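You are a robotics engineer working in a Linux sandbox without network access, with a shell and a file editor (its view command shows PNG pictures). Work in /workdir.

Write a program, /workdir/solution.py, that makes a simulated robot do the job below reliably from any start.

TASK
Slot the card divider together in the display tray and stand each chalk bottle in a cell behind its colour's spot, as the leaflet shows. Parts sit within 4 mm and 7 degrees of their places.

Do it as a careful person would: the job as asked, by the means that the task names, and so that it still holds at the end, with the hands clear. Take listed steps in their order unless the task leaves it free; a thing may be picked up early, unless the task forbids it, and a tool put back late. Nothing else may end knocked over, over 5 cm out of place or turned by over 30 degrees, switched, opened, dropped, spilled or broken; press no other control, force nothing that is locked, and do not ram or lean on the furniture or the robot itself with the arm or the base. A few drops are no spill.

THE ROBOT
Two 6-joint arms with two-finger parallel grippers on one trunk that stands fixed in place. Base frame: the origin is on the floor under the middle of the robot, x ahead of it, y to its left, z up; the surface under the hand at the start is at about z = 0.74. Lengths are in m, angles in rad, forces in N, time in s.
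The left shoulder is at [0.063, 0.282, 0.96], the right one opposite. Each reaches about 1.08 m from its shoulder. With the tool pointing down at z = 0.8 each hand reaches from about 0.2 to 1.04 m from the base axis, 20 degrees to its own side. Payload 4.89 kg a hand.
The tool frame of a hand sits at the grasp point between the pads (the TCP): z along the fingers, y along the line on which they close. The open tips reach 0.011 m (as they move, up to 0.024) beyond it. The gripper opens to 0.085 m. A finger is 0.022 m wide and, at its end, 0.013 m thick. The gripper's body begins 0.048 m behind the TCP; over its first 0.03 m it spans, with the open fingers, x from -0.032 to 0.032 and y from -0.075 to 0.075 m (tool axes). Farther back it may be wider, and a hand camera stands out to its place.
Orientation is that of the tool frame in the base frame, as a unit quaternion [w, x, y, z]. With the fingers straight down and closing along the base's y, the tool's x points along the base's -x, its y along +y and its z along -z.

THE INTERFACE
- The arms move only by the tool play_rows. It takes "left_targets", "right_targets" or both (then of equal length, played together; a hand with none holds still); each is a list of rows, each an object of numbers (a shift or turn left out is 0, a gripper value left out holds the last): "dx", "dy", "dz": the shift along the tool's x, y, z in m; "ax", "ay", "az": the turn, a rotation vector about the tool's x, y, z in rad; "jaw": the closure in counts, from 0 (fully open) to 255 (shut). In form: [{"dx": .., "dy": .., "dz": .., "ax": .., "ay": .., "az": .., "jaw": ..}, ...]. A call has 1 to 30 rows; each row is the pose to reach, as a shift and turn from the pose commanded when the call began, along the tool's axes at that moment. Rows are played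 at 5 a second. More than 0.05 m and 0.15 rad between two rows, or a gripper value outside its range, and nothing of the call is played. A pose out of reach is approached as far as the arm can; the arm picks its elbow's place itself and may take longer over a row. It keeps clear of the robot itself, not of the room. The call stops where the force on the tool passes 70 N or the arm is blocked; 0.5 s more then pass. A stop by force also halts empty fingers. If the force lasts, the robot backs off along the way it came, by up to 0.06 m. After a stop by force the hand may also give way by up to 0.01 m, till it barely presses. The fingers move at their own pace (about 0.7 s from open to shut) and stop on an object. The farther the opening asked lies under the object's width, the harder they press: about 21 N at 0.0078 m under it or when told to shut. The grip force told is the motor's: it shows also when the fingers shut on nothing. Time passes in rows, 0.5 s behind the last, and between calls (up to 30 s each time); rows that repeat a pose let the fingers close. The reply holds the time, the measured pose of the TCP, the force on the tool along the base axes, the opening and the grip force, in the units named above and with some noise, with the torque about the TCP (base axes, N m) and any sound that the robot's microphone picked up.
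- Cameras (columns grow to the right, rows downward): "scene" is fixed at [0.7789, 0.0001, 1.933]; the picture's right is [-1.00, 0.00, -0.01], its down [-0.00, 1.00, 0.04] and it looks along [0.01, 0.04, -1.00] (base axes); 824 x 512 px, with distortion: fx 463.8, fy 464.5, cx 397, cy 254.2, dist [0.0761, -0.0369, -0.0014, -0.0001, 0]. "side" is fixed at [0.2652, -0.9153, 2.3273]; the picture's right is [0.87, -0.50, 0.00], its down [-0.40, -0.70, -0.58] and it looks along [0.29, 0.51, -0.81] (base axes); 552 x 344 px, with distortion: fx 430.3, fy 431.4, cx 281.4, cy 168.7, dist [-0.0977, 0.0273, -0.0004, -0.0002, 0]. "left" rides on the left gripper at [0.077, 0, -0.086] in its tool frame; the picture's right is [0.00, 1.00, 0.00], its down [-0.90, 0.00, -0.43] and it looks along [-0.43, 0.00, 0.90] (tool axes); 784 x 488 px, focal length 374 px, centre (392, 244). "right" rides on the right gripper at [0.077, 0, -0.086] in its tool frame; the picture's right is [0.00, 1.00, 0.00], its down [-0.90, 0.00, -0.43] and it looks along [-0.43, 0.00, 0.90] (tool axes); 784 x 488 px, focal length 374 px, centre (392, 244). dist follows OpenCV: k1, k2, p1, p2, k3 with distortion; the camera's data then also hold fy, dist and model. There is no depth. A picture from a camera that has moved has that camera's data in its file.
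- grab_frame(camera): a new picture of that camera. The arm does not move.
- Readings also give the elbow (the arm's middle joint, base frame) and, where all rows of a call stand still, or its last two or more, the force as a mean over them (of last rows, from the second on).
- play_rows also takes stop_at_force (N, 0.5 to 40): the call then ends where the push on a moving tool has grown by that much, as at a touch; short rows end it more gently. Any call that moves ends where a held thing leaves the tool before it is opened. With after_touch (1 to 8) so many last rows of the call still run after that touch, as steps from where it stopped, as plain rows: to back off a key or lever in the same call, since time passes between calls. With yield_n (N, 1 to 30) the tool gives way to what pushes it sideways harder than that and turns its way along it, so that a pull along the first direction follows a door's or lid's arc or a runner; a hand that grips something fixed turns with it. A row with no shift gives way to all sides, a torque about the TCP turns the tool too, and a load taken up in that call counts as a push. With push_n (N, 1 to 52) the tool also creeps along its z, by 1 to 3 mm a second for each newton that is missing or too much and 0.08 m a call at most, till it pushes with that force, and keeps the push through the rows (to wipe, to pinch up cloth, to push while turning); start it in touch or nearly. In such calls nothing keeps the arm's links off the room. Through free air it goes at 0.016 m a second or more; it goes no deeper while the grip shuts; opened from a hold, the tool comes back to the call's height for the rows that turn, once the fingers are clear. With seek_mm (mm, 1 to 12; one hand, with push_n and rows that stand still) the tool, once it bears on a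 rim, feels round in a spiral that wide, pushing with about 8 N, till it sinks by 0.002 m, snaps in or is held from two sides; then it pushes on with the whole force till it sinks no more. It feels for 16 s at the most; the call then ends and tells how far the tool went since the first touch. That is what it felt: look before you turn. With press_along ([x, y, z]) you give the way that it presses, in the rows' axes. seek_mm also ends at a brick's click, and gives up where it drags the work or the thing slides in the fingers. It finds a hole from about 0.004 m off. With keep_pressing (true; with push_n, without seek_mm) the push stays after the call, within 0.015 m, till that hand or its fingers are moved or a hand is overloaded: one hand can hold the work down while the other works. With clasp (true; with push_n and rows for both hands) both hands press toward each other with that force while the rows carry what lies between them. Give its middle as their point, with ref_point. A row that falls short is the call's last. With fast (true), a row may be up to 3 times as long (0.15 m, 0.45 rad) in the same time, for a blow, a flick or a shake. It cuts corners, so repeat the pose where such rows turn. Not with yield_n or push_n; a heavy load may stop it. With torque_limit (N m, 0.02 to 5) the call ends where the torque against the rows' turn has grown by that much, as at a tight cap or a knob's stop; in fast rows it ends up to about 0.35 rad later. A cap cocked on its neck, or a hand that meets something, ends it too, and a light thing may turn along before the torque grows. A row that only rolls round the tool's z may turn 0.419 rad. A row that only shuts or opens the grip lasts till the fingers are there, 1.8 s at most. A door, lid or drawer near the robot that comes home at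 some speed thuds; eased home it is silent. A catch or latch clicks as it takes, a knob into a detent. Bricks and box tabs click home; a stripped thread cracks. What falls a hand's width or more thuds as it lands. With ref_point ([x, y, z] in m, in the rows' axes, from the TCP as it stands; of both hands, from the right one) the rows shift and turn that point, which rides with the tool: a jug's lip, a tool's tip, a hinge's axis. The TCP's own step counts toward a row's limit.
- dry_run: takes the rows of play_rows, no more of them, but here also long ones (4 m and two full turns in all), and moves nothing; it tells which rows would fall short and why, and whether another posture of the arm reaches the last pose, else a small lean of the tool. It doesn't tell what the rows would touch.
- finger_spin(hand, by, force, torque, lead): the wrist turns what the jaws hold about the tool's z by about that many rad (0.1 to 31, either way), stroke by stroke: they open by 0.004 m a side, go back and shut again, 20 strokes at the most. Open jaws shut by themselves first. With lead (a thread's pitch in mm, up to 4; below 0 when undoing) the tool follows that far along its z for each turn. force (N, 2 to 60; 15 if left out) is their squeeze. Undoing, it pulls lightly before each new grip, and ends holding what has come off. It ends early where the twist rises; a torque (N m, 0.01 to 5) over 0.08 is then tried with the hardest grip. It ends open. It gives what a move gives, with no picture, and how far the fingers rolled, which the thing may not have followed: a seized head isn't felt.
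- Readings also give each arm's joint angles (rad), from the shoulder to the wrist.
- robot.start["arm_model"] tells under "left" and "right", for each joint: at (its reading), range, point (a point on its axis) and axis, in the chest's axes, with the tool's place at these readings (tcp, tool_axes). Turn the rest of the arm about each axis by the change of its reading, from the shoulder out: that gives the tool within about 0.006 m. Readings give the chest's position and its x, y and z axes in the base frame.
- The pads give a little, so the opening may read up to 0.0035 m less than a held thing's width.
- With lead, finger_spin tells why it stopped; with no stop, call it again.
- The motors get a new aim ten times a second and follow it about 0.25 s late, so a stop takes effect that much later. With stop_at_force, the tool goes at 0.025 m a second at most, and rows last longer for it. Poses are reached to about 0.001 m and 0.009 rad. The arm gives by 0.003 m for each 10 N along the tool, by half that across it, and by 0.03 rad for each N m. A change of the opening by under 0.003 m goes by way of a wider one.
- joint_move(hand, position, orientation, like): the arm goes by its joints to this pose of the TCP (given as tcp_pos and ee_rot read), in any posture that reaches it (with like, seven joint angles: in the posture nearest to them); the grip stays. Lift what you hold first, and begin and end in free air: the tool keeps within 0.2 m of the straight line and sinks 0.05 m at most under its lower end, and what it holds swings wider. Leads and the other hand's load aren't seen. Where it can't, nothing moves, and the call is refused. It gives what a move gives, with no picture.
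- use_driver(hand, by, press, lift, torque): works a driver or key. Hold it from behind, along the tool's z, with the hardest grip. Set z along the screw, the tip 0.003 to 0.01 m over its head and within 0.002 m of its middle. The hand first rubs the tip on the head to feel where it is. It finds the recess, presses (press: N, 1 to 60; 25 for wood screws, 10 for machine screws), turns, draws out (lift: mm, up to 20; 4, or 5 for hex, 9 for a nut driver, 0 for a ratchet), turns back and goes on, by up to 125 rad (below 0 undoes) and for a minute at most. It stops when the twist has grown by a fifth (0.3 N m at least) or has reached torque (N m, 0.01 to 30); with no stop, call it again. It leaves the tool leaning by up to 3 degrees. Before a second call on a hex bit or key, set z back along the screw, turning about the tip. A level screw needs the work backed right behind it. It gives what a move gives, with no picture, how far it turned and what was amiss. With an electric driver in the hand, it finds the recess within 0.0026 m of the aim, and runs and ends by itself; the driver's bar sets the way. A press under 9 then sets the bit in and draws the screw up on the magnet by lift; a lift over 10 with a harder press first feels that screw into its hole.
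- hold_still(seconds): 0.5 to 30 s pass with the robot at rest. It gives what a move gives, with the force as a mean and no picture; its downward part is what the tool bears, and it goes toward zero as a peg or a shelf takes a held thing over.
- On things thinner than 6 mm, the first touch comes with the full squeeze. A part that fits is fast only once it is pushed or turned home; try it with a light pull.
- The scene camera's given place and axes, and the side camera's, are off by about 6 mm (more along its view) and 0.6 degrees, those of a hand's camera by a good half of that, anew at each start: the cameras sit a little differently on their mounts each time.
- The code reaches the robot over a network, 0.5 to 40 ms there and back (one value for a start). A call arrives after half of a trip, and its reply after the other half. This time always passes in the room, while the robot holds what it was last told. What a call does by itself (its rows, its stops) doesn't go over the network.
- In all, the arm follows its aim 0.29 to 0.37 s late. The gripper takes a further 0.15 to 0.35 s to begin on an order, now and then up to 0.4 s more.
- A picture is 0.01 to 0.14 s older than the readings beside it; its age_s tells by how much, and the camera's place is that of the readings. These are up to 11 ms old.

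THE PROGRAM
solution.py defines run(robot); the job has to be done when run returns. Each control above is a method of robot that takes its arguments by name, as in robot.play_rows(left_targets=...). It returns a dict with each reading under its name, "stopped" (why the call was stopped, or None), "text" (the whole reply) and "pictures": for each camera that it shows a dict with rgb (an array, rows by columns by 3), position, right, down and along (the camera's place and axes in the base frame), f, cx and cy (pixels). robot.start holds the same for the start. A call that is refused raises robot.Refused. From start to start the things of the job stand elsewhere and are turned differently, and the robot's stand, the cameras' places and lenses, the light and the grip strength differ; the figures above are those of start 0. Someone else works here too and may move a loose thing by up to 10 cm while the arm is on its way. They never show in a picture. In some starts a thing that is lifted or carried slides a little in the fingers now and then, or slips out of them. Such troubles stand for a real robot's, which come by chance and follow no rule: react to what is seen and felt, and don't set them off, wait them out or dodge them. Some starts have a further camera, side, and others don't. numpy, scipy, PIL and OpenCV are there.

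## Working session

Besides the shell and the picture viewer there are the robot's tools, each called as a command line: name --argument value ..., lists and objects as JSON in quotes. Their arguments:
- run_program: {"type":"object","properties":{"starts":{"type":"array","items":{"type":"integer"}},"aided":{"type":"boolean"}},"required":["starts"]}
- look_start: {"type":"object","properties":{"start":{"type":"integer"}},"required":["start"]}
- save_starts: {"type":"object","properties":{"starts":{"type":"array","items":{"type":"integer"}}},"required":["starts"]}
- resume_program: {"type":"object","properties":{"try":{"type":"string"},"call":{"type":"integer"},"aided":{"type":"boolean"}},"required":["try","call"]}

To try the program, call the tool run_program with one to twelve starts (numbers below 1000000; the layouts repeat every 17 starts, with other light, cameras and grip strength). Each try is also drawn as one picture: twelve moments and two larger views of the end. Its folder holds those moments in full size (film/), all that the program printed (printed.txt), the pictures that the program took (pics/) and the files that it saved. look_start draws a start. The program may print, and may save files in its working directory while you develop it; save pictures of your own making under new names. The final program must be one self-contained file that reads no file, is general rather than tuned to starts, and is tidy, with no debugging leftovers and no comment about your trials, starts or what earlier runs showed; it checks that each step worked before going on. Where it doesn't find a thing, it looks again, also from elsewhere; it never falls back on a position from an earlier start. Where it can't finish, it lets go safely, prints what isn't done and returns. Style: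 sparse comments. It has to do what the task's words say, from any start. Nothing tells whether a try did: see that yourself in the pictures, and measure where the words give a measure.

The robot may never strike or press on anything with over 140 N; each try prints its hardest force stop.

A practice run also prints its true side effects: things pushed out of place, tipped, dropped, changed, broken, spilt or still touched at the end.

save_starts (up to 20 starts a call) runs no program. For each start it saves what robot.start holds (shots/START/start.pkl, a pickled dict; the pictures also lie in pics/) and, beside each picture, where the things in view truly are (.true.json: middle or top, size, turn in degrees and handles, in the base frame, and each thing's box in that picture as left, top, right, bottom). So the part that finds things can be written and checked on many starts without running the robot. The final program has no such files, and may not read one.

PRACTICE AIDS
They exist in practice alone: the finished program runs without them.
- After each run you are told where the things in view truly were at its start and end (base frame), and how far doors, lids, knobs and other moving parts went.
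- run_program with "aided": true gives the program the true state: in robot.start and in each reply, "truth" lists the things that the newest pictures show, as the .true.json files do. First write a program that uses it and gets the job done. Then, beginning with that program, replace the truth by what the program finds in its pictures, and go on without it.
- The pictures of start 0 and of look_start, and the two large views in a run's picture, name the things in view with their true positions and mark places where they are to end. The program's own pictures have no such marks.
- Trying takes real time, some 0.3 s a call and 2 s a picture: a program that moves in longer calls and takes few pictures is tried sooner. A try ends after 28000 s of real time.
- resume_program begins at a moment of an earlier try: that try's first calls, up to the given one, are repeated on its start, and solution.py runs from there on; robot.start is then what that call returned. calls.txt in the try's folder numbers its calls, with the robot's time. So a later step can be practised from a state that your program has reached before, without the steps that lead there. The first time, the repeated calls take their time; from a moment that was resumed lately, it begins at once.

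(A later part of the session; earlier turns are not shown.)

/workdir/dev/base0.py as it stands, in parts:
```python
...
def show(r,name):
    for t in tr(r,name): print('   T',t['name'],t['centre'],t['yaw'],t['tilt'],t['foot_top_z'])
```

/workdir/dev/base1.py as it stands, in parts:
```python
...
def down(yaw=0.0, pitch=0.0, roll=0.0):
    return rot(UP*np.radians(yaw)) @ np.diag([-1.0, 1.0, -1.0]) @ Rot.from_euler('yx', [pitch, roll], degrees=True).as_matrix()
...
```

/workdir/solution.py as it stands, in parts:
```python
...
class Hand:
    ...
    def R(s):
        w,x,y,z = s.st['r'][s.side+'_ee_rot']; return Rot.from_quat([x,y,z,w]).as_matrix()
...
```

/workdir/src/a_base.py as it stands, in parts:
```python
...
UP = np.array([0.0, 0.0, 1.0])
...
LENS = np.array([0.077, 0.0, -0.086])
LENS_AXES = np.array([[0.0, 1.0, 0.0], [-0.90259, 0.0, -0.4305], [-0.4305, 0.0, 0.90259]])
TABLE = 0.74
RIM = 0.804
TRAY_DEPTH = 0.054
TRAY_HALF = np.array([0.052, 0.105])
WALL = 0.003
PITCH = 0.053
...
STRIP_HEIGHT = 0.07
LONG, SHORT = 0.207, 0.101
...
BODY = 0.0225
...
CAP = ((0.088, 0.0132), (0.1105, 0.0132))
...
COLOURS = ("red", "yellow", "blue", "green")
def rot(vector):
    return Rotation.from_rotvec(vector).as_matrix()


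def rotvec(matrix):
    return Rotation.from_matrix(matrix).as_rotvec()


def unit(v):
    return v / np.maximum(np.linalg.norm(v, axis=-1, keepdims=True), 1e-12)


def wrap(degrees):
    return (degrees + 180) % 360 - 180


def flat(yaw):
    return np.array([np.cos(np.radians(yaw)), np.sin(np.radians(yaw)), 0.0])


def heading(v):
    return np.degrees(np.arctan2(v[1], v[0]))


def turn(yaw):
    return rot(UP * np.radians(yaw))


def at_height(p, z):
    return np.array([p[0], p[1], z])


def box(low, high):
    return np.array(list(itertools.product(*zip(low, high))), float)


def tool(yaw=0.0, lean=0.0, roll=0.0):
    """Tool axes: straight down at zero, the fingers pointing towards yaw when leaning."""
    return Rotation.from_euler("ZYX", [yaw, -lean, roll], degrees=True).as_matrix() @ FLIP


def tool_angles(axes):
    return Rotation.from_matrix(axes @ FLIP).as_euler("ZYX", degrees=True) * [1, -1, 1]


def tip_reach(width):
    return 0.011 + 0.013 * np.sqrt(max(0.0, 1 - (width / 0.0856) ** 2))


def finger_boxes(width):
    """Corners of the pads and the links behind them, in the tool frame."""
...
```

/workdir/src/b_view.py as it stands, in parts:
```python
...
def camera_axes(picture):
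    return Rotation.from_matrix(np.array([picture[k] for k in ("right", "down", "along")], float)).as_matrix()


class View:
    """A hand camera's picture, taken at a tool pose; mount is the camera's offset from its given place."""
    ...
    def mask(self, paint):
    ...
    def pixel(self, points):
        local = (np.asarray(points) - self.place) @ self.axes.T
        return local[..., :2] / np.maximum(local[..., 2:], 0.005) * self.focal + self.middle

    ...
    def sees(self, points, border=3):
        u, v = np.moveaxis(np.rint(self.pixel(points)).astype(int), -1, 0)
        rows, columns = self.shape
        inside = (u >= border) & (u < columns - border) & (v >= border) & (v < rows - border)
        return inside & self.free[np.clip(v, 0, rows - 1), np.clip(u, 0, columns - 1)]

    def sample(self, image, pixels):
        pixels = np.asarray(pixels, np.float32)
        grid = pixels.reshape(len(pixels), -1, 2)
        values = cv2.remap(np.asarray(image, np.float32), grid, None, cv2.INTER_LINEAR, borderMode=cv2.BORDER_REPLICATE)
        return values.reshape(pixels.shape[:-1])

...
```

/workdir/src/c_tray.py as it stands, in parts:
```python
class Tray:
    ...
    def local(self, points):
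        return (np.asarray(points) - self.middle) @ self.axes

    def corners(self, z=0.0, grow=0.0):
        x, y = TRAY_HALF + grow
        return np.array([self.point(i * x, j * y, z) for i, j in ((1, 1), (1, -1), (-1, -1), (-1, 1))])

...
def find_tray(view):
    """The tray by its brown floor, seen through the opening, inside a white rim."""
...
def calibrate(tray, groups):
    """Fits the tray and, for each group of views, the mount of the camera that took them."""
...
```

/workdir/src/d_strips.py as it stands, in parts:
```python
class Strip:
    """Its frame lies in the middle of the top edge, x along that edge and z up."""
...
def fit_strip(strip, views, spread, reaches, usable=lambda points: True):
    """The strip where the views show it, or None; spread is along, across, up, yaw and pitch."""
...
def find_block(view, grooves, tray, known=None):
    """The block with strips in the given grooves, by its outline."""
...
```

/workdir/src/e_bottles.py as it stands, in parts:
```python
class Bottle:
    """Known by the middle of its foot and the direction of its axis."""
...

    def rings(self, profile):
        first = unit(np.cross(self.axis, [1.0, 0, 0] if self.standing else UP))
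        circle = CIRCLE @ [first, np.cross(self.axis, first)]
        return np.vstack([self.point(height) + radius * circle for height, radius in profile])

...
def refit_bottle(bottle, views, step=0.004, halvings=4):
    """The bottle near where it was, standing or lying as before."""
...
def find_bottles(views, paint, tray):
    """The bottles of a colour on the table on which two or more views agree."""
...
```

```bash
cd /workdir; cat > src/g_hand.py <<'EOF'


class Trouble(Exception):
    """Something that stops the job."""


class Lost(Exception):
    """The held thing has left the fingers."""


class Hand:
    """One arm. Rows count from the commanded pose, which a Kalman filter tracks as the aim."""

    SCATTER = np.diag([0.0006] * 3 + [0.0025] * 3) ** 2

    def __init__(self, robot, side, readings):
        self.robot, self.side, self.readings = robot, side, readings
        self.sign = 1 if side == "left" else -1
        self.shoulder = np.array([0.06, 0.42 * self.sign, 0.96])
        self.mount, self.skews, self.holding = None, [], False
        self.reset_aim()

    @property
    def tcp(self):
        return np.array(self.readings[self.side + "_tcp_pos"], float)

    @property
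    def axes(self):
        return Rotation.from_quat(np.roll(self.readings[self.side + "_ee_rot"], -1)).as_matrix()

    @property
    def width(self):
        return self.readings[self.side + "_grip_width"]

    def bearing(self, p):
        """The heading of the arm's plane when its wrist is over p."""
        v = p - self.shoulder
        return heading(v) + self.sign * np.degrees(np.arcsin(min(1.0, 0.134 / np.hypot(v[0], v[1]))))

    def slack(self, tcp, axes):
        """How much farther the arm could stretch in this pose; -1 where its wrist can't turn so."""
        wrist = tcp - 0.242 * axes[:, 2]
        out = flat(self.bearing(wrist))
        link = np.cross(axes[:, 2], np.cross(UP, out))
        if np.linalg.norm(link) < 0.5 or -axes[:, 0] @ unit(link) < np.cos(np.radians(168)):
            return -1.0
        v = wrist - 0.1 * unit(link) - self.shoulder
        return 0.816 - np.hypot(v @ out, v[2])

    def drawn_in(self, tcp, axes):
        for _ in range(40):
            if -1 < self.slack(tcp, axes) < 0.006:
                tcp = tcp - 0.004 * flat(self.bearing(tcp))
        return tcp

    def reset_aim(self):
        self.aim, self.aim_axes, self.doubt = self.tcp, self.axes, self.SCATTER.copy()

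    def _shift_aim(self, tcp, axes):
        shift, angle = tcp - self.aim, np.linalg.norm(rotvec(axes @ self.aim_axes.T))
        carry = np.eye(6)
        carry[:3, 3:] = np.cross(np.eye(3), shift).T
        way = np.linalg.norm(shift) + 0.2 * angle
        self.doubt = carry @ self.doubt @ carry.T + np.diag([0.001 * way] * 3 + [0.002 * way] * 3) ** 2
        self.aim, self.aim_axes = tcp, axes

    def _correct_aim(self):
        gain = self.doubt @ np.linalg.inv(self.doubt + self.SCATTER)
        change = gain @ np.concatenate([self.tcp - self.aim, rotvec(self.axes @ self.aim_axes.T)])
        self.aim, self.aim_axes = self.aim + change[:3], rot(change[3:]) @ self.aim_axes
        self.doubt = self.doubt - gain @ self.doubt

    def _play(self, poses, jaw=None, touch=None):
        """Plays up to 30 poses; tells whether they were played out without a touch."""
        rows = []
        for tcp, axes in poses:
            values = np.concatenate([(tcp - self.aim) @ self.aim_axes, rotvec(self.aim_axes.T @ axes)])
            rows.append(dict(zip(("dx", "dy", "dz", "ax", "ay", "az"), values.tolist())))
            if jaw is not None:
                rows[-1]["jaw"] = float(np.clip(255 * (1 - jaw / 0.0855), 0, 255))
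        options = {} if touch is None else {"stop_at_force": touch}
        reply = self.robot.play_rows(**{self.side + "_targets": rows}, **options)
        self.readings.update(reply)
        stopped = reply["stopped"] or ""
        touched = "as much as was asked" in stopped
        if touched:
            way = unit(poses[-1][0] - self.aim)
            self._shift_aim(self.aim + way * ((self.tcp - self.aim) @ way), self.aim_axes)
            self.doubt[:3, :3] += np.outer(way, way) * 0.001 ** 2
        elif stopped or ("out of reach" in reply["text"] and np.linalg.norm(self.tcp - poses[-1][0]) > 0.003):
            self.reset_aim()
        else:
            self._shift_aim(*poses[-1])
        if self.holding and ("left the tool" in stopped or self.width < 0.001):
            self.holding = False
            raise Lost
        if stopped and not touched and "left the tool" not in stopped:
            raise Trouble(f"the {self.side} arm was stopped: {stopped}")
        return not stopped

    def go(self, tcp, axes=None, jaw=None, step=0.03, rest=2, touch=None):
        """Moves along a line; with touch (N), tells whether it got there without meeting anything."""
        start, axes = self.aim, self.aim_axes if axes is None else axes
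        ends = [tool_angles(self.aim_axes), tool_angles(axes)]
        for angles, p in zip(ends, (start, tcp)):
            angles[0] = self.bearing(p) + wrap(angles[0] - self.bearing(p))
        length = max(np.linalg.norm(tcp - start) / step, np.abs(ends[1] - ends[0]).sum() / 7.5, 0.5)
        if touch is None:
            shares = np.linspace(0, 1, int(np.ceil(1.5 * length)) + 1)[1:-1]
            shares = shares ** 2 * (3 - 2 * shares)
        else:
            shares = np.linspace(0, 1, int(np.ceil(length)) + 1)[1:-1]
        poses = [(start + s * (tcp - start), tool(*(ends[0] + s * (ends[1] - ends[0])))) for s in shares]
        poses = [(self.drawn_in(*pose), pose[1]) for pose in poses] + [(tcp, axes)] * (1 + rest)
        for first in range(0, len(poses), 30):
            if not self._play(poses[first:first + 30], jaw, touch):
                return False
        if rest and length > 1 and np.linalg.norm(self.readings[self.side + "_force"]) < 3:
            self._correct_aim()
        return True

    def travel(self, tcp, axes, jaw=None, level=0.92):
        """Goes up to the level, across and down."""
        if self.aim[2] < level - 0.005:
            self.go(self.drawn_in(at_height(self.aim, level), self.aim_axes), rest=0)
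        if tcp[2] < level - 0.005:
            self.go(self.drawn_in(at_height(tcp, level), axes), axes, jaw, rest=0)
        self.go(tcp, axes, jaw)

    def rise(self, by, step=0.02):
        self.go(self.drawn_in(self.aim + by * UP, self.aim_axes), step=step, rest=0)

    def park(self):
        self.travel(np.array([0.62, 0.45 * self.sign, 1.04]), tool(), level=0.98)

    def settle(self, tcp, direction):
        """Trims the pose along a direction; small turns find a finer step than the joints' own."""
        axes = self.aim_axes
        for tilt in (0, 1, -1, 2, -2, 0):
            miss = (tcp - self.tcp) @ direction
            if abs(miss) < 0.0004:
                break
            self.go(self.aim + 0.7 * miss * direction, rot(0.002 * tilt * direction) @ axes, rest=1)

    def set_jaw(self, width):
        self.holding = False
        self._play([(self.aim, self.aim_axes)] * 2, width)

    def grip(self, least, most):
        """Shuts the fingers and tells whether they hold something of such a width."""
        self.set_jaw(0.0)
        self.holding = least < self.width < most
        return self.holding

    def look(self):
        # The camera's given axes are finer than the tool's reading, but are skewed against it.
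        picture = self.robot.grab_frame(camera=self.side)["pictures"][self.side]
        axes = camera_axes(picture).T @ LENS_AXES
        self.skews.append(rotvec(self.axes @ axes.T))
        return View(picture, self.tcp, rot(np.mean(self.skews, axis=0)) @ axes, self.width, self.mount)

    def look_at(self, target, distance, yaw=0.0, lean=0.0):
        """A view with the target clear of the fingers; the tool leans outwards where the arm is too short."""
        for extra in range(0, 49, 6):
            axes = rot(np.cross(flat(self.bearing(target)), UP) * np.radians(extra)) @ tool(yaw, lean)
            tcp = target - axes @ (LENS + distance * np.array([-0.25, 0.0, 0.968]))
            if self.slack(tcp, axes) > 0.015:
                break
        self.travel(self.drawn_in(at_height(tcp, max(tcp[2], 0.885)), axes), axes, 0.085)
        return self.look()
EOF
cat >> src/c_tray.py <<'EOF'


def read_spots(tray, views):
    """The colours of the spots on the front wall from left to right, or None."""
    spots = []
    for column in range(4):
        patch = np.array([tray.point(-TRAY_HALF[0] - WALL, (1.5 - column) * PITCH + y, z)
                          for y in np.linspace(-0.008, 0.008, 9) for z in np.linspace(-0.05, -0.008, 22)])
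        counts = {paint: sum(np.sum(view.sample(view.mask(paint), view.pixel(patch)) * view.sees(patch))
                             for view in views if tray.local(view.place)[0] < -0.08) for paint in COLOURS}
        spots.append(max(counts, key=counts.get) if max(counts.values()) > 20 else None)
    return spots if set(spots) == set(COLOURS) else None
EOF
python3 - <<'EOF'
s=open('/workdir/src/e_bottles.py').read()
s=s.replace('''    def rings(self''','''    def distance(self, points):
        height = (points - self.foot) @ self.axis
        radial = np.linalg.norm(points - self.foot - height[:, None] * self.axis, axis=1)
        return min(np.hypot(np.maximum(radial - radius, 0), np.maximum(np.maximum(height - top, -height), 0)).min()
                   for top, radius in ((0.078, BODY), CAP[1]))

    def rings(self''')
open('/workdir/src/e_bottles.py','w').write(s)
s=open('/workdir/src/a_base.py').read()
s+='''

def hand_points(tcp, axes, width):
    """Points on the fingers, the gripper's body and the camera."""
    camera = LENS + box([-0.023, -0.023, -0.028], [0.023, 0.023, 0.002]) @ LENS_AXES
    parts = finger_boxes(width) + [box([-0.04, -0.045, -0.16], [0.04, 0.045, -0.05]), camera]
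    return tcp + np.vstack([(a + b) / 2 for part in parts for a in part for b in part]) @ axes.T
'''
open('/workdir/src/a_base.py','w').write(s)
EOF
cat > src/h_job.py <<'EOF'


# Grasps are planned for a point on the pads, this far beyond the TCP.
PAD = 0.012
STRIP_BITE = 0.009
CAP_MIDDLE = 0.098
CARRY = 0.99


def tcp_for(point, axes):
    return point - PAD * axes[:, 2]


class Job:
    def __init__(self, robot):
        readings = dict(robot.start)
        self.left, self.right = Hand(robot, "left", readings), Hand(robot, "right", readings)
        self.tray = self.spots = self.block = None
        self.grooves = [0, 1, 2, 3]
        self.divider = {}
        self.bottles, self.cells = [], {}

    def do(self):
        self.left.park()
        self.measure_tray()
        self.set_long_strip()
        for slot in (1, 0, -1):
            self.set_short_strip(slot)
        self.true_up_divider()
        self.left.park()
        for row in (0, 1):
            for column in range(4):
                self.fill_cell(row, column)
        self.check_cells()

    # The tray

    def measure_tray(self):
        for target in ((0.8, -0.1), (0.8, 0.08), (0.8, -0.28), (0.95, -0.05), (0.65, -0.05)):
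            tray = find_tray(self.right.look_at(np.array([*target, RIM]), 0.34))
            if tray:
                break
        else:
            raise Trouble("the tray was not found")
        groups = []
        for hand in (self.right, self.left):
            views = []
            for extra in (0.0, 0.04):
                poses = ((0, 12, 0.22, 0.08), (0, 12, 0.22, -0.08), (70 * hand.sign, -10, 0.26, 0),
                         (-60 * hand.sign, -10, 0.26, 0), (-115 * hand.sign, -15, 0.26, 0))
                views += [hand.look_at(tray.point(0, aside), distance + extra, yaw, lean)
                          for yaw, lean, distance, aside in poses]
                fitted = calibrate(tray, [views])
                if fitted:
                    break
            else:
                raise Trouble(f"the {hand.side} camera could not be matched to the tray")
            tray = fitted
            groups.append(views)
            hand.park()
        self.tray = calibrate(tray, groups) or tray
        self.right.mount, self.left.mount = (views[0].mount for views in groups)
        self.spots = read_spots(self.tray, sum(groups, []))
        if not self.spots:
            self.spots = read_spots(self.tray, [self.left.look_at(self.tray.point(-0.055, 0, -0.03), 0.24, 0, 35)])
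        if not self.spots:
            raise Trouble("the colour spots could not be read")

    # The divider

    def seat(self, slot):
        """The place of the short strip in a slot (1, 0, -1 from the left), or of the long strip (None)."""
        top = self.tray.point(0, (slot or 0) * PITCH, STRIP_HEIGHT - TRAY_DEPTH)
        return Strip(LONG, *top, self.tray.yaw - 90) if slot is None else Strip(SHORT, *top, self.tray.yaw)

    def search_block(self):
        for target in ((0.82, 0.3), (0.8, 0.48), (0.9, 0.15), (0.7, 0.2), (0.97, 0.4)):
            view = self.left.look_at(np.array([*target, TABLE]), 0.42)
            self.block = find_block(view, self.grooves, self.tray, self.block)
            if self.block:
                return
        raise Trouble("the block with the strips was not found")

    def block_unmoved(self, view, leeway):
        before, self.block = self.block, find_block(view, self.grooves, self.tray, self.block)
        return self.block and np.abs(self.block.corners() - before.corners()).max() < leeway

    def strip_grasp(self, strip, seat, leans):
        """The tool's angles that suit both the strip's place in the block and its seat."""
        def cost(angles):
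            axes, later = tool(*angles), tool(seat.yaw, angles[1])
            tcp = tcp_for(strip.point(0, 0, -STRIP_BITE), axes)
            slack = min(self.left.slack(tcp, axes), self.left.slack(tcp + 0.08 * UP, axes),
                        self.left.slack(tcp_for(seat.top + 0.08 * UP, later), later))
            return angles[1] + 3 * abs(angles[2]) + 20000 * max(0.0, 0.014 - slack)

        return min(itertools.product((strip.yaw, strip.yaw + 180), leans, (0, -3, 3, -6, 6, -9, 9)), key=cost)

    def take_strip(self, seat, leans):
        """Lifts the next strip from the block; gives the tool's pose that would put it in its seat."""
        hand, groove = self.left, self.grooves[0]
        for _ in range(6):
            if not self.block:
                self.search_block()
            face = hand.look_at(self.block.strip(groove).top, 0.15 if groove else 0.19, self.block.yaw, 5)
            if not self.block_unmoved(face, 0.02):
                continue
            usual = self.block.strip(groove)
            strip = fit_strip(usual, [face], [0.006, 0.006, 0.001, 2, 1], (26, 14, 8, 4, 3))
            if not strip:
                self.block = None
                continue
            # A strip that leans in its groove is gripped over the groove, so that the fingers right it.
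            aside = (strip.top - usual.top) @ usual.axes[:, 1]
            point = strip.point(0, np.clip(aside, -0.0015, 0.0015) - aside, -STRIP_BITE)
            yaw, lean, roll = self.strip_grasp(strip, seat, leans)
            axes = tool(yaw, lean, roll)
            tcp = tcp_for(point, axes)
            hand.travel(hand.drawn_in(tcp + 0.06 * UP, axes), axes, 0.032)
            edge_on = hand.look()
            if not self.block_unmoved(edge_on, 0.006):
                continue
            strip = fit_strip(strip, [face, edge_on], [0.002, 0.002, 0.001, 1, 2], (6, 4, 3)) or strip
            if hand.go(tcp, step=0.006, touch=5):
                upright = turn(yaw) @ rot([np.radians(roll), 0, 0])
                offset = (strip.top - hand.tcp) @ upright * [1, 0, 1]
                lean = tool_angles(hand.axes)[1] - strip.pitch * np.cos(np.radians(yaw - strip.yaw))
                if hand.grip(0.0012, 0.006):
                    hand.rise(0.085)
                    self.grooves.pop(0)
                    return seat.top - turn(seat.yaw) @ rot([0, np.radians(tool_angles(axes)[1] - lean), 0]) @ offset, tool(seat.yaw, lean)
            hand.set_jaw(0.03)
        raise Trouble("a strip could not be taken from the block")

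    def carry_strip(self, seat, leans, lower):
        """Takes a strip to its seat and lowers it there, beginning anew if it slips away."""
        for _ in range(4):
            grooves = list(self.grooves)
            try:
                tcp, axes = self.take_strip(seat, leans)
                self.left.travel(tcp + self.tray.axes @ [0, 0.07, 0.09], axes, level=0.915)
                self.left.go(tcp + 0.078 * UP)
                return lower(tcp)
            except Lost:
                self.grooves = grooves
                self.left.rise(0.05)
        raise Trouble("a strip kept slipping from the fingers")

    def feel_down(self, hand, tcp, enough, nudges, force=5):
        """Lowers the tool to tcp, trying beside it while it meets something more than enough above."""
        for nudge in nudges:
            goal = tcp + self.tray.axes @ [*nudge, 0] / 1000
            if np.any(nudge):
                hand.go(at_height(goal, hand.aim[2] + 0.004), step=0.003, rest=1)
            if hand.go(goal, step=0.004, touch=force) or hand.tcp[2] < tcp[2] + enough:
                return True
        return False

    def set_long_strip(self):
        left, right, seat = self.left, self.right, self.seat(None)

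        def lower(tcp):
            if not self.feel_down(left, tcp - 0.004 * UP, 0.028, [(0, y) for y in (0, 2, -2, 4, -4, 6, -6)], 4):
                raise Trouble("the long strip would not go into the tray")

        self.carry_strip(seat, (20, 25, 30), lower)
        # It can't stand alone, so the right hand holds it until a short strip crosses it.
        axes = tool(self.tray.yaw + 90)
        tcp = tcp_for(seat.point(0.085, 0, -0.01), axes)
        right.travel(tcp + 0.07 * UP, axes, 0.022)
        if not right.go(tcp, step=0.006, touch=5):
            raise Trouble("the long strip is not where it was set down")
        right.settle(tcp, self.tray.axes[:, 0])
        right.set_jaw(0.007)
        left.set_jaw(0.016)
        if not right.grip(0.0012, 0.006):
            raise Trouble("the right hand missed the long strip")
        left.rise(0.06)

    def see_divider(self, slots, views):
        """The strips of these slots as they stand; None for one that doesn't show."""
        def beside_right_hand(points):
            return np.linalg.norm(points - self.right.tcp, axis=1) > 0.04

        for slot in slots:
            start = self.divider.get(slot) or self.seat(slot)
            self.divider[slot] = fit_strip(start, views, [0.002, 0.003, 0.0005, 3, 0.5], (16, 8, 4, 3), beside_right_hand)
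        return [self.divider[slot] for slot in slots]

    def set_short_strip(self, slot):
        left, right, seat = self.left, self.right, self.seat(slot)
        for yaw, aside in ((0, 0.03), (-25, 0.05), (20, 0.06)):
            long, = self.see_divider([None], [left.look_at(seat.point(0, aside), 0.17, yaw, 5)])
            if long:
                break
        else:
            raise Trouble("the long strip doesn't stand in the tray")
        shift = np.clip(self.tray.local(long.point(-slot * PITCH)) - self.tray.local(seat.top), -0.002, 0.002)
        seat = Strip(SHORT, *(seat.top + self.tray.axes @ (shift * [0.5, 1, 0])), seat.yaw)

        def lower(tcp):
            nudges = [(0, 0), (1.5, 0), (-1.5, 0), (0, 1.5), (0, -1.5), (3, 0), (-3, 0), (4.5, 0), (-4.5, 0)]
            if not self.feel_down(left, tcp + 0.033 * UP, 0.005, nudges):
                raise Trouble("a short strip would not meet its slot")
            if right.holding:
                right.set_jaw(0.008)
            if not self.feel_down(left, at_height(left.aim, tcp[2] + 0.024), 0.003, nudges[:7], 8):
                raise Trouble("a short strip jammed in its slot")

        self.carry_strip(seat, (0, 10, 15, 20, 25, 30), lower)
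        left.set_jaw(0.012)
        left.rise(0.03)
        if not self.press(seat):
            raise Trouble("a short strip would not go down in its slot")
        left.rise(0.06)
        if slot == 1:
            right.set_jaw(0.018)
            right.rise(0.06)
            right.park()

    def press(self, seat):
        """Pushes a crossing down with the shut fingertips; tells whether it is flush."""
        hand = self.left
        hand.set_jaw(0.0)
        lean = np.radians(tool_angles(hand.aim_axes)[1])
        tcp = seat.top - tip_reach(0) * hand.aim_axes[:, 2] + 0.011 * np.sin(lean) * UP
        hand.go(at_height(tcp, hand.aim[2]), rest=0)
        for force in (5, 10, 18):
            hand.go(tcp - 0.006 * UP, step=0.003, touch=force)
            if hand.tcp[2] < tcp[2] + 0.0015:
                return True
            hand.rise(0.004)
        return False

    def true_up_divider(self):
        slots = [None, 1, 0, -1]
        for _ in range(3):
            middle = self.seat(None).top
            views = [self.left.look_at(middle, 0.22, 0, 5), self.left.look_at(middle, 0.24, -60, -5)]
            strips = self.see_divider(slots, views)
            print("DIVIDER", [s and np.round(np.r_[self.tray.local(s.top) * 1000, s.yaw, s.pitch, s.agreeing], 1).tolist() for s in strips])
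            if all(strips):
                return
        raise Trouble("the divider doesn't show in the tray")

    # The bottles

    def survey_bottles(self, wide=False):
        targets = [(0.72, -0.22), (0.72, -0.48), (0.93, -0.48), (0.93, -0.22)]
        if wide:
            targets += [(0.85, 0.0), (0.62, -0.05), (0.6, -0.35), (0.75, -0.68), (1.02, -0.35)]
        views = [self.right.look_at(np.array([x, y, TABLE + 0.07]), 0.38, 0, 30 * max(0.0, x - 0.72)) for x, y in targets]
        self.bottles = [bottle for paint in COLOURS for bottle in find_bottles(views, paint, self.tray)]

    def room(self, tcp, axes, width, apart_from=None):
        points = hand_points(tcp, axes, width)
        others = [b for b in self.bottles + list(self.cells.values()) if b is not apart_from]
        return min([bottle.distance(points) for bottle in others] + [points[:, 2].min() - TABLE])

    def cap_grasp(self, bottle, foot):
        """The tool's axes for taking the bottle by its cap and for standing it on foot."""
        hand, cap, goal = self.right, bottle.point(CAP_MIDDLE), foot + CAP_MIDDLE * UP

        def best(point, lean, width):
            def cost(swing):
                axes = tool(hand.bearing(point) + swing, lean)
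                tcp = tcp_for(point, axes)
                slack = min(hand.slack(tcp, axes), hand.slack(at_height(tcp, CARRY), axes) + 0.005)
                return 0.1 * abs(swing) + 8000 * max(0.0, 0.015 - slack) + 3000 * max(0.0, 0.01 - self.room(tcp, axes, width, bottle))

            swing = min(range(-90, 91, 15), key=cost)
            return cost(swing), tool(hand.bearing(point) + swing, lean)

        plans = [(lean, best(cap, lean, 0.048), best(goal, lean, 0.038)) for lean in (0, 10, 15, 20, 25, 30, 35, 40)]
        _, taking, setting = min(plans, key=lambda plan: plan[0] + plan[1][0] + plan[2][0])
        return taking[1], setting[1]

    def take_bottle(self, bottle, foot):
        """Lifts the bottle if it is still about there; gives the tool's pose that would stand it on foot."""
        hand = self.right
        for _ in range(3):
            axes, later = self.cap_grasp(bottle, foot)
            hand.travel(hand.drawn_in(tcp_for(bottle.point(CAP_MIDDLE), axes) + 0.06 * UP, axes), axes, 0.085, 0.93)
            view = hand.look()
            seen = refit_bottle(bottle, [view])
            if min(seen.shares([view]), default=0) < 0.85:
                return None
            moved, bottle.foot = np.linalg.norm(seen.foot - bottle.foot), seen.foot
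            if moved < 0.01:
                break
        tcp = tcp_for(bottle.point(CAP_MIDDLE), axes)
        hand.go(tcp + 0.045 * UP, jaw=0.048)
        if hand.go(tcp, step=0.006, touch=4):
            offset = (bottle.foot - hand.tcp) @ hand.axes * [1, 0, 1]
            if hand.grip(0.022, 0.031):
                self.bottles.remove(bottle)
                hand.rise(CARRY - tcp[2], 0.025)
                return foot - later @ offset, later
        hand.set_jaw(0.048)
        return None

    def cell_floor(self, row, column):
        """The middle of a cell between the walls and the strips as they stand."""
        middle = self.tray.cell(row, column)
        for slot in (None, 2 - column, 1 - column):
            if slot in self.divider:
                strip, seat = self.divider[slot], self.seat(slot)
                along = (middle - seat.top) @ seat.axes[:, 0]
                middle = middle + 0.5 * ((strip.point(along) - seat.point(along)) @ seat.axes[:, 1]) * seat.axes[:, 1]
        return middle

    def choose_bottle(self, paint):
        for wide in (None, False, True):
            if wide is not None:
                self.survey_bottles(wide)
            standing = [b for b in self.bottles if b.paint == paint and b.standing]
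            if standing:
                return min(standing, key=lambda b: b.foot[0])
        raise Trouble(f"no standing {paint} bottle was found")

    def fill_cell(self, row, column):
        hand, paint, foot = self.right, self.spots[column], self.cell_floor(row, column)
        for _ in range(5):
            try:
                pose = self.take_bottle(self.choose_bottle(paint), foot)
                if pose:
                    tcp, axes = pose
                    hand.go(hand.drawn_in(at_height(tcp, CARRY), axes), axes)
                    hand.go(tcp + 0.1 * UP)
                    nudges = [(0, 0)] + [r * flat(yaw)[:2] for r in (2.5, 5) for yaw in (0, 180, 90, 270)]
                    if not self.feel_down(hand, tcp - 0.005 * UP, 0.035, nudges, 4):
                        raise Trouble(f"a {paint} bottle would not go into its cell")
                    hand.set_jaw(0.038)
                    hand.rise(0.065)
                    self.cells[row, column] = Bottle(paint, foot)
                    return
            except Lost:
                pass
            self.bottles = []
        raise Trouble(f"a {paint} bottle could not be brought to its cell")

    def check_cells(self):
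        views = [self.right.look_at(self.tray.point(0, 0, 0.04), 0.22, yaw) for yaw in (0, 50)]
        for cell, bottle in self.cells.items():
            seen = refit_bottle(bottle, views, 0.002)
            print("CELL", cell, np.round((seen.foot - self.tray.cell(*cell)) * 1000, 1), np.round(seen.shares(views), 2))


def run(robot):
    job = Job(robot)
    try:
        job.do()
        print("The divider is built and all bottles stand in their cells.")
    except (Trouble, Lost, robot.Refused) as trouble:
        print("Not finished:", trouble)
        return
    job.right.park()
EOF
cat > dev/wrap.py <<'EOF'


# ---- development wrapper: logs only ----
_run = run


def run(robot):
    import sys, pickle, traceback, inspect, time
    from scipy.optimize import linear_sum_assignment as lsa
    out = sys.stdout
    sys.stdout = open("log.txt", "w", buffering=1)
    np.set_printoptions(suppress=True, precision=4, linewidth=200)
    S = dict(n=0, r=dict(robot.start), held={}, known=[dict(t) for t in robot.start.get("truth", [])], events=[], hands={})

    def where():
        return "/".join(f.function for f in inspect.stack(0)[::-1] if f.function in vars(Job) and f.function != "do" or f.function in ("lower",))

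    def event(*a):
        print(*a)
        S["events"].append(" ".join(map(str, a))[:150])

    def nearest(names, p):
        c = [t for t in S["r"].get("truth", []) if any(n in t["name"] for n in names)]
        return min(c, key=lambda t: np.linalg.norm(np.array(t["centre"]) - p)) if c else None

    def watch(r):
        S["r"].update(r)
        clock = S["r"]["clock"]
        extra = [l for l in r.get("text", "").split("\n") if l and not l.startswith(("left", "right", "chest", "clock", "stopped"))]
        if extra and "clock" in r:
            print("TEXT", clock, extra)
        if r.get("stopped"):
            print("STOP", clock, where(), r["stopped"][:50], "L", r["left_tcp_pos"], "R", r["right_tcp_pos"])
        if "truth" not in r:
            return
        for side, h in S["hands"].items():
            if h.holding and "clock" in r:
                p = np.array(r[side + "_tcp_pos"]); R = Rotation.from_quat(np.roll(r[side + "_ee_rot"], -1)).as_matrix()
                H = S["held"].get(side)
                t = nearest([H["name"]] if H else ["strip", "bottle"], p + (R @ H["rel"] if H else -0.03 * UP))
                if not t:
                    continue
                rel = R.T @ (np.array(t["centre"]) - p)
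                if not H:
                    S["held"][side] = dict(name=t["name"], rel=rel, t=clock, z=p[2]); print("grip", clock, t["name"], r[side + "_grip_width"], r[side + "_gripper_force"], np.round(tool_angles(R)), np.round(rel * 1000, 1))
                elif np.linalg.norm(rel - H["rel"]) > 0.0018:
                    print("SLID", clock, "after %.1f s dz %.3f" % (clock - H["t"], p[2] - H["z"]), t["name"], np.round(R @ (rel - H["rel"]) * 1000, 1), t["centre"], t["yaw"], t["tilt"], t["foot_top_z"], r[side + "_grip_width"])
                    H["rel"] = rel
            elif not h.holding:
                S["held"].pop(side, None)
        for name in {t["name"] for t in r["truth"]}:
            A = [t for t in r["truth"] if t["name"] == name]; B = [k for k in S["known"] if k["name"] == name]
            D = np.array([[np.linalg.norm(np.array(k["centre"]) - t["centre"]) ** 0.5 for k in B] for t in A]).reshape(len(A), len(B))
            ii, jj = lsa(D)
            for i, j in zip(ii, jj):
                if D[i, j] ** 2 > 0.005:
                    if not any(H["name"] == name for H in S["held"].values()):
                        print("MOVED", clock, where(), name, B[j]["centre"], A[i]["centre"], B[j]["yaw"], A[i]["yaw"], A[i]["tilt"], "R", S["r"]["right_tcp_pos"], "L", S["r"]["left_tcp_pos"])
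                    B[j].update(A[i])
            S["known"].extend(dict(A[i]) for i in range(len(A)) if i not in ii)

    class Proxy:
        Refused = robot.Refused
        start = {k: v for k, v in robot.start.items() if k != "truth"}

        def __getattr__(self, name):
            def call(**kw):
                S["calls"] = S.get("calls", 0) + 1
                r = getattr(robot, name)(**kw)
                watch(r)
                S["last"] = r
                return {k: v for k, v in r.items() if k != "truth"}
            return call

    look, init, play, grip = Hand.look, Hand.__init__, Hand._play, Hand.grip

    def logged_look(self):
        view = look(self)
        r = S["last"]; pic = dict(r["pictures"][self.side]); pic["png"] = cv2.imencode(".png", pic.pop("rgb"))[1]; S["n"] += 1
        pickle.dump(dict(pic=pic, truth=r.get("truth"), p=self.tcp, R=self.axes, side=self.side, w=self.width, mount=self.mount, call=S["calls"]),
                    open("%03d_%s_%s.pkl" % (S["n"], self.side, where().split("/")[-1]), "wb"))
        return view

    def logged_init(self, *a):
        init(self, *a); S["hands"][self.side] = self

    def logged_play(self, poses, jaw=None, touch=None):
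        try:
            ok = play(self, poses, jaw, touch)
        except Lost:
            event("LOST", S["r"]["clock"], "call", S["calls"], where(), self.tcp)
            raise
        S.setdefault("errs", []).append(self.tcp - poses[-1][0] if ok else np.zeros(3))
        return ok

    def logged_grip(self, *a):
        ok = grip(self, *a)
        print("call", S["calls"], where(), "grip", ok, self.width)
        watch({k: v for k, v in S["r"].items() if k not in ("text", "stopped")})
        return ok

    feel = Job.feel_down

    def logged_feel(self, hand, tcp, enough, nudges, force=5):
        n = S["calls"]
        t = nearest(["strip", "bottle"], hand.tcp - 0.03 * UP)
        print("call", n, "feel", where(), "aim", tcp, "thing", t and (t["centre"], t["yaw"], t["tilt"], t["foot_top_z"]), "tcp", hand.tcp)
        ok = feel(self, hand, tcp, enough, nudges, force)
        print("   felt", ok, "calls", S["calls"] - n, "above %.4f" % (hand.tcp[2] - tcp[2]), S["r"][hand.side + "_force"])
        if S["calls"] - n > 2:
            event("NUDGED", where(), S["calls"] - n, ok)
        return ok

    Hand.look, Hand.__init__, Hand._play, Hand.grip, Job.feel_down = logged_look, logged_init, logged_play, logged_grip, logged_feel
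    t0 = time.process_time()
    try:
        _run(Proxy())
    except Exception:
        traceback.print_exc(file=sys.stdout)
    E = np.array(S.get("errs", [[0, 0, 0]])) * 1000
    print("aim errors", E.std(0), np.percentile(np.abs(E), 98, axis=0), "cpu %.0f" % (time.process_time() - t0), "clock", S["r"]["clock"], "calls", S.get("calls"), "pics", S["n"])
    lines = open("log.txt").read().split("\n")
    sys.stdout = out
    print("\n".join(S["events"][:8] + [l[:200] for l in lines if l.startswith(("Not ", "The ", "Trace")) or "Error" in l]))
EOF
cat > build.sh <<'EOF'
#!/bin/sh
cd /workdir; cat src/[a-z]_*.py > solution.py
[ "$1" = dev ] && cat dev/wrap.py >> solution.py
python3 -m pyflakes solution.py 2>/dev/null; python3 -c "import solution"
EOF
chmod +x build.sh; ./build.sh dev; wc solution.py
```

```text
 1225  6733 57480 solution.py
```

run_program --starts '[0,13]' --aided true

```text
start 0: the program ran to its end; ended at 603 s after 266 calls; force stops 0; side effects: none; picture: runs/009_start0/film.png
truly, at the start (base frame, m): long divider strip middle [0.95, 0.401, 0.783], turned -74.0 degrees; short divider strip middle [0.791, 0.357, 0.783], turned -74.0 degrees; short divider strip middle [0.844, 0.372, 0.783], turned -74.0 degrees; short divider strip middle [0.897, 0.387, 0.783], turned -74.0 degrees; red chalk bottle middle [0.751, -0.365, 0.795], turned 135.0 degrees; red chalk bottle middle [0.617, -0.384, 0.795], turned -5.0 degrees; yellow chalk bottle middle [0.646, -0.158, 0.795], turned -86.0 degrees; yellow chalk bottle middle [0.963, -0.206, 0.795], turned -125.0 degrees; blue chalk bottle middle [0.875, -0.09, 0.795], turned 41.0 degrees; blue chalk bottle middle [0.819, -0.276, 0.795], turned 127.0 degrees; green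 chalk bottle middle [0.751, -0.159, 0.795], turned -50.0 degrees; green chalk bottle middle [0.66, -0.237, 0.795], turned -16.0 degrees; display tray middle [0.74, 0.05, 0.775], turned -90.0 degrees; grooved block middle [0.871, 0.379, 0.752], turned -74.0 degrees
truly, at the end (base frame, m): long divider strip middle [0.741, 0.05, 0.785], turned -90.0 degrees; short divider strip middle [0.741, 0.103, 0.785], turned 0.0 degrees; short divider strip middle [0.741, 0.05, 0.785], turned 0.0 degrees; short divider strip middle [0.741, -0.002, 0.785], turned 0.0 degrees; red chalk bottle middle [0.713, 0.13, 0.805], turned 173.0 degrees; red chalk bottle middle [0.766, 0.129, 0.805], turned 34.0 degrees; yellow chalk bottle middle [0.767, 0.075, 0.805], turned -58.0 degrees; yellow chalk bottle middle [0.714, 0.075, 0.805], turned -87.0 degrees; blue chalk bottle middle [0.943, -0.125, 0.762], turned 64.0 degrees; blue chalk bottle middle [0.766, 0.024, 0.805], turned 178.0 degrees; green chalk bottle middle [0.751, -0.159, 0.795], turned -50.0 degrees; green chalk bottle middle [0.767, -0.03, 0.805], turned 29.0 degrees; grooved block middle [0.871, 0.379, 0.752], turned -74.0 degrees; leaflet middle [1.115, -0.042, 0.873], turned -88.0 degrees
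LOST 95.2 call 37 set_long_strip/carry_strip/take_strip [0.9487 0.4039 0.8971]
LOST 547.7 call 240 fill_cell/take_bottle [ 0.8725 -0.09    0.9912]
Not finished: no standing blue bottle was found

start 13: the program ran to its end; ended at 591 s after 254 calls; force stops 0; side effects: none; picture: runs/009_start13/film.png
truly, at the start (base frame, m): long divider strip middle [0.853, 0.284, 0.783], turned -91.0 degrees; short divider strip middle [0.688, 0.287, 0.783], turned -91.0 degrees; short divider strip middle [0.743, 0.286, 0.783], turned -91.0 degrees; short divider strip middle [0.798, 0.285, 0.783], turned -91.0 degrees; red chalk bottle middle [0.829, -0.468, 0.795], turned 155.0 degrees; red chalk bottle middle [0.65, -0.475, 0.795], turned 14.0 degrees; yellow chalk bottle middle [0.641, -0.237, 0.795], turned -82.0 degrees; yellow chalk bottle middle [0.893, -0.29, 0.795], turned -135.0 degrees; blue chalk bottle middle [0.733, -0.265, 0.795], turned 54.0 degrees; blue chalk bottle middle [0.757, -0.385, 0.795], turned 82.0 degrees; green chalk bottle middle [0.881, -0.193, 0.795], turned 12.0 degrees; green chalk bottle middle [0.638, -0.313, 0.795], turned -101.0 degrees; grooved block middle [0.771, 0.286, 0.752], turned -91.0 degrees; display tray middle [0.74, -0.05, 0.775], turned -90.0 degrees
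truly, at the end (base frame, m): long divider strip middle [0.74, -0.051, 0.785], turned -90.0 degrees; short divider strip middle [0.74, 0.003, 0.785], turned 1.0 degrees; short divider strip middle [0.74, -0.052, 0.785], turned 2.0 degrees; short divider strip middle [0.74, -0.103, 0.785], turned 0.0 degrees; red chalk bottle middle [0.713, 0.028, 0.805], turned -167.0 degrees; red chalk bottle middle [0.767, 0.03, 0.805], turned 55.0 degrees; yellow chalk bottle middle [0.763, -0.021, 0.805], turned -37.0 degrees; yellow chalk bottle middle [0.716, -0.029, 0.805], turned -99.0 degrees; blue chalk bottle middle [0.768, -0.078, 0.805], turned 98.0 degrees; blue chalk bottle middle [0.712, -0.077, 0.805], turned 135.0 degrees; green chalk bottle middle [0.715, -0.131, 0.805], turned 48.0 degrees; green chalk bottle middle [0.767, -0.132, 0.805], turned -55.0 degrees; grooved block middle [0.77, 0.286, 0.752], turned -91.0 degrees
The divider is built and all bottles stand in their cells.
```

```bash
cd /workdir; cut -c1-230 runs/009_start0/log.txt | grep -v "^STOP\|^TEXT" | head -80; grep -c STOP runs/009_start0/log.txt;  grep TEXT runs/009_start0/log.txt | cut -c1-200 | head; grep "yellow\|CELL\|DIVID\|SLID\|aim err" runs/009_start13/log.txt | cut -c1-250
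```

```text
call 36 set_long_strip/carry_strip/take_strip grip True 0.0027
grip 93.2 long divider strip 0.0027 16.6 [-74.  20.  -0.] [ 9.5 -0.4 36.8]
SLID 95.2 after 2.0 s dz 0.076 long divider strip [  0.9   0.7 -76.3] [0.95, 0.401, 0.783] -74.0 0 [0.748, 0.818] 0.0002
LOST 95.2 call 37 set_long_strip/carry_strip/take_strip [0.9487 0.4039 0.8971]
call 45 set_long_strip/carry_strip/take_strip grip True 0.0027
grip 114.5 long divider strip 0.0027 16.6 [-74.  20.   0.] [ 9.9  0.6 37. ]
SLID 117.4 after 2.9 s dz 0.093 long divider strip [-1.1  0.2 -5.3] [0.949, 0.401, 0.871] -74.0 0 [0.835, 0.906] 0.0027
SLID 122.2 after 7.7 s dz 0.093 long divider strip [ 0.4  0.2 -5.1] [0.74, 0.119, 0.866] -90.0 0 [0.831, 0.901] 0.0027
call 49 feel set_long_strip/carry_strip/lower aim [0.74   0.0515 0.8205] thing ([0.74, 0.049, 0.854], -90.0, 0, [0.819, 0.89]) tcp [0.7401 0.0515 0.9026]
   felt True calls 1 above 0.0128 [-0.4, 0.4, 1.5]
call 57 set_long_strip grip True 0.0027
grip 145.1 long divider strip 0.0027 16.7 [90. -0.  0.] [-85.7   0.3  35.3]
call 72 set_short_strip/carry_strip/take_strip grip True 0.0029
grip 173.3 short divider strip 0.0029 16.4 [-74.  -0.   0.] [-0.7 -0.2 39.7]
call 76 feel set_short_strip/carry_strip/lower aim [0.7408 0.1033 0.8593] thing ([0.742, 0.103, 0.865], 0.0, 0, [0.829, 0.9]) tcp [0.7409 0.1029 0.9042]
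   felt True calls 1 above 0.0009 [0.1, 0.5, 0.9]
call 78 feel set_short_strip/carry_strip/lower aim [0.7407 0.1033 0.8503] thing ([0.742, 0.103, 0.82], 0.0, 0, [0.785, 0.855]) tcp [0.7404 0.1034 0.8602]
   felt True calls 1 above 0.0006 [-0.4, -0.2, -0.4]
MOVED 190.5 set_short_strip short divider strip [0.741, 0.103, 0.811] [0.741, 0.103, 0.785] 0.0 0.0 0 R [0.7403, -0.0357, 0.8205] L [0.7406, 0.1031, 0.8509]
call 103 set_short_strip/carry_strip/take_strip grip True 0.0026
grip 232.9 short divider strip 0.0026 16.2 [-74.   0.   0.] [ 0.7  0.2 38.8]
call 107 feel set_short_strip/carry_strip/lower aim [0.7415 0.05   0.8587] thing ([0.742, 0.05, 0.866], 0.0, 0, [0.831, 0.901]) tcp [0.7424 0.0499 0.9048]
   felt True calls 1 above -0.0004 [-0.2, -0.8, -0.1]
call 108 feel set_short_strip/carry_strip/lower aim [0.7415 0.0503 0.8497] thing ([0.741, 0.051, 0.819], 0.0, 0, [0.784, 0.855]) tcp [0.7414 0.0511 0.8583]
   felt True calls 1 above -0.0002 [0.5, -0.5, -1.2]
MOVED 248.5 set_short_strip short divider strip [0.741, 0.05, 0.811] [0.741, 0.05, 0.785] 0.0 0.0 0 R [0.6203, -0.4507, 1.0397] L [0.7412, 0.0501, 0.8495]
call 129 set_short_strip/carry_strip/take_strip grip True 0.0033
grip 281.6 short divider strip 0.0033 16.4 [-74.   0.   0.] [-2.  -0.2 39. ]
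call 133 feel set_short_strip/carry_strip/lower aim [ 0.7394 -0.0025  0.8585] thing ([0.74, -0.003, 0.865], 0.0, 0, [0.83, 0.9]) tcp [ 0.7384 -0.003   0.9041]
   felt True calls 1 above -0.0008 [0.5, -0.9, 0.6]
call 134 feel set_short_strip/carry_strip/lower aim [ 0.7393 -0.0023  0.8495] thing ([0.741, -0.002, 0.819], 0.0, 0, [0.783, 0.854]) tcp [ 0.7391 -0.002   0.8577]
   felt True calls 1 above -0.0007 [-0.6, -0.2, -1.0]
MOVED 297.9 set_short_strip short divider strip [0.741, -0.002, 0.81] [0.741, -0.002, 0.785] 0.0 0.0 0 R [0.6203, -0.4508, 1.0397] L [0.7392, -0.0022, 0.8489]
DIVIDER [[0.7, 0.4, 16.2, -89.9, 0.2, 0.8], [0.1, 53.6, 16.0, -0.3, 0.0, 1.0], [1.2, 0.3, 16.3, 0.1, -0.0, 1.0], [0.9, -52.2, 16.1, 0.2, -0.2, 0.9]]
call 162 fill_cell/take_bottle grip True 0.0269
grip 351.5 red chalk bottle 0.0269 20.4 [-10.  10.   0.] [ 7.9 -0.7 53.2]
call 165 feel fill_cell aim [0.7653 0.1287 0.8549] thing ([0.766, 0.129, 0.906], 34.0, 1, [0.85, 0.962]) tcp [0.7642 0.129  0.9604]
   felt True calls 1 above 0.0049 [0.1, -0.5, 0.4]
call 175 fill_cell/take_bottle grip True 0.0263
grip 385.5 yellow chalk bottle 0.0263 20.6 [12.  0. -0.] [-0.6 -0.4 53.1]
call 178 feel fill_cell aim [0.7666 0.0765 0.8542] thing ([0.766, 0.077, 0.906], -58.0, 0, [0.85, 0.961]) tcp [0.7651 0.0772 0.9595]
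   felt True calls 1 above 0.0053 [-0.7, 0.2, 0.0]
call 188 fill_cell/take_bottle grip True 0.0268
grip 417.7 blue chalk bottle 0.0268 20.6 [ 1.  0. -0.] [ 1.5  0.2 53.9]
call 191 feel fill_cell aim [0.7676 0.0249 0.855 ] thing ([0.767, 0.022, 0.905], 178.0, 0, [0.85, 0.961]) tcp [0.7678 0.0231 0.9597]
   felt True calls 1 above 0.0050 [0.1, 0.1, 0.2]
call 201 fill_cell/take_bottle grip True 0.0266
grip 448.4 green chalk bottle 0.0266 21.0 [4. 0. 0.] [-1.9 -0.4 52.7]
call 204 feel fill_cell aim [ 0.7654 -0.031   0.8537] thing ([0.767, -0.029, 0.905], 29.0, 0, [0.85, 0.961]) tcp [ 0.7653 -0.031   0.9583]
   felt True calls 1 above 0.0049 [-0.4, -0.5, 2.3]
call 214 fill_cell/take_bottle grip True 0.0269
grip 479.1 red chalk bottle 0.0269 21.0 [-7.  0. -0.] [ 1.6  0.2 54.7]
call 217 feel fill_cell aim [0.7146 0.1302 0.8559] thing ([0.714, 0.129, 0.906], 173.0, 0, [0.85, 0.961]) tcp [0.7153 0.1302 0.9611]
   felt True calls 1 above 0.0047 [0.0, 0.2, 0.5]
call 226 fill_cell/take_bottle grip True 0.0266
grip 513.0 yellow chalk bottle 0.0266 21.0 [ 5. 15.  0.] [10.3 -1.2 52.7]
call 229 feel fill_cell aim [0.7104 0.0737 0.8547] thing ([0.715, 0.076, 0.905], -87.0, 1, [0.849, 0.961]) tcp [0.7111 0.0741 0.9591]
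   felt True calls 1 above 0.0049 [0.0, 0.3, 0.1]
call 239 fill_cell/take_bottle grip True 0.0262
grip 545.2 blue chalk bottle 0.0262 21.5 [13. 10.  0.] [ 8.  -0.3 53.8]
SLID 547.7 after 2.5 s dz 0.141 blue chalk bottle [  68.8  -35.3 -174.8] [0.943, -0.125, 0.762] 64.0 90 [0.733, 0.792] 0.0002
LOST 547.7 call 240 fill_cell/take_bottle [ 0.8725 -0.09    0.9912]
Not finished: no standing blue bottle was found
aim errors [0.8231 0.6168 0.6389] [2.1099 1.6165 1.6256] cpu 60 clock 602.5 calls 266 pics 51
11
TEXT 547.7 ['heard: thud']
DIVIDER [[0.1, -0.6, 16.3, -90.0, 0.4, 0.8], [-0.2, 52.4, 16.7, -0.4, -0.2, 1.0], [0.4, -0.8, 16.5, 0.3, -0.0, 1.0], [-0.0, -53.2, 16.4, 0.5, 0.0, 1.0]]
grip 375.2 yellow chalk bottle 0.0268 29.6 [ 4.  0. -0.] [-0.5 -0.3 54.5]
MOVED 390.9 fill_cell yellow chalk bottle [0.766, -0.025, 0.806] [0.763, -0.021, 0.805] -37.0 -37.0 0 R [0.7662, -0.0251, 0.8604] L [0.6207, 0.4493, 1.041]
grip 499.4 yellow chalk bottle 0.0264 29.9 [-0.  0.  0.] [ 0.1 -0.  54. ]
MOVED 515.8 fill_cell yellow chalk bottle [0.714, -0.024, 0.805] [0.716, -0.029, 0.805] -99.0 -99.0 0 R [0.7133, -0.0248, 0.8599] L [0.6207, 0.4493, 1.041]
CELL (0, 0) [ 0.2  2.1 -0. ] [0.66 0.72]
CELL (0, 1) [-3.2  4.1 -0. ] [0.91 0.9 ]
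CELL (0, 2) [ 1.4 -1.4 -0. ] [0.89 0.91]
CELL (0, 3) [ 0.8 -2.5 -0. ] [0.93 0.96]
CELL (1, 0) [-0.4 -0.1 -0. ] [0.62 0.56]
CELL (1, 1) [ 1.7 -4.  -0. ] [0.97 0.91]
CELL (1, 2) [-2.2 -0.3 -0. ] [0.97 0.98]
CELL (1, 3) [ 0.8 -1.7 -0. ] [0.96]
aim errors [0.7605 0.6539 0.6032] [1.9676 1.5862 1.544 ] cpu 46 clock 591.3 calls 254 pics 39
```

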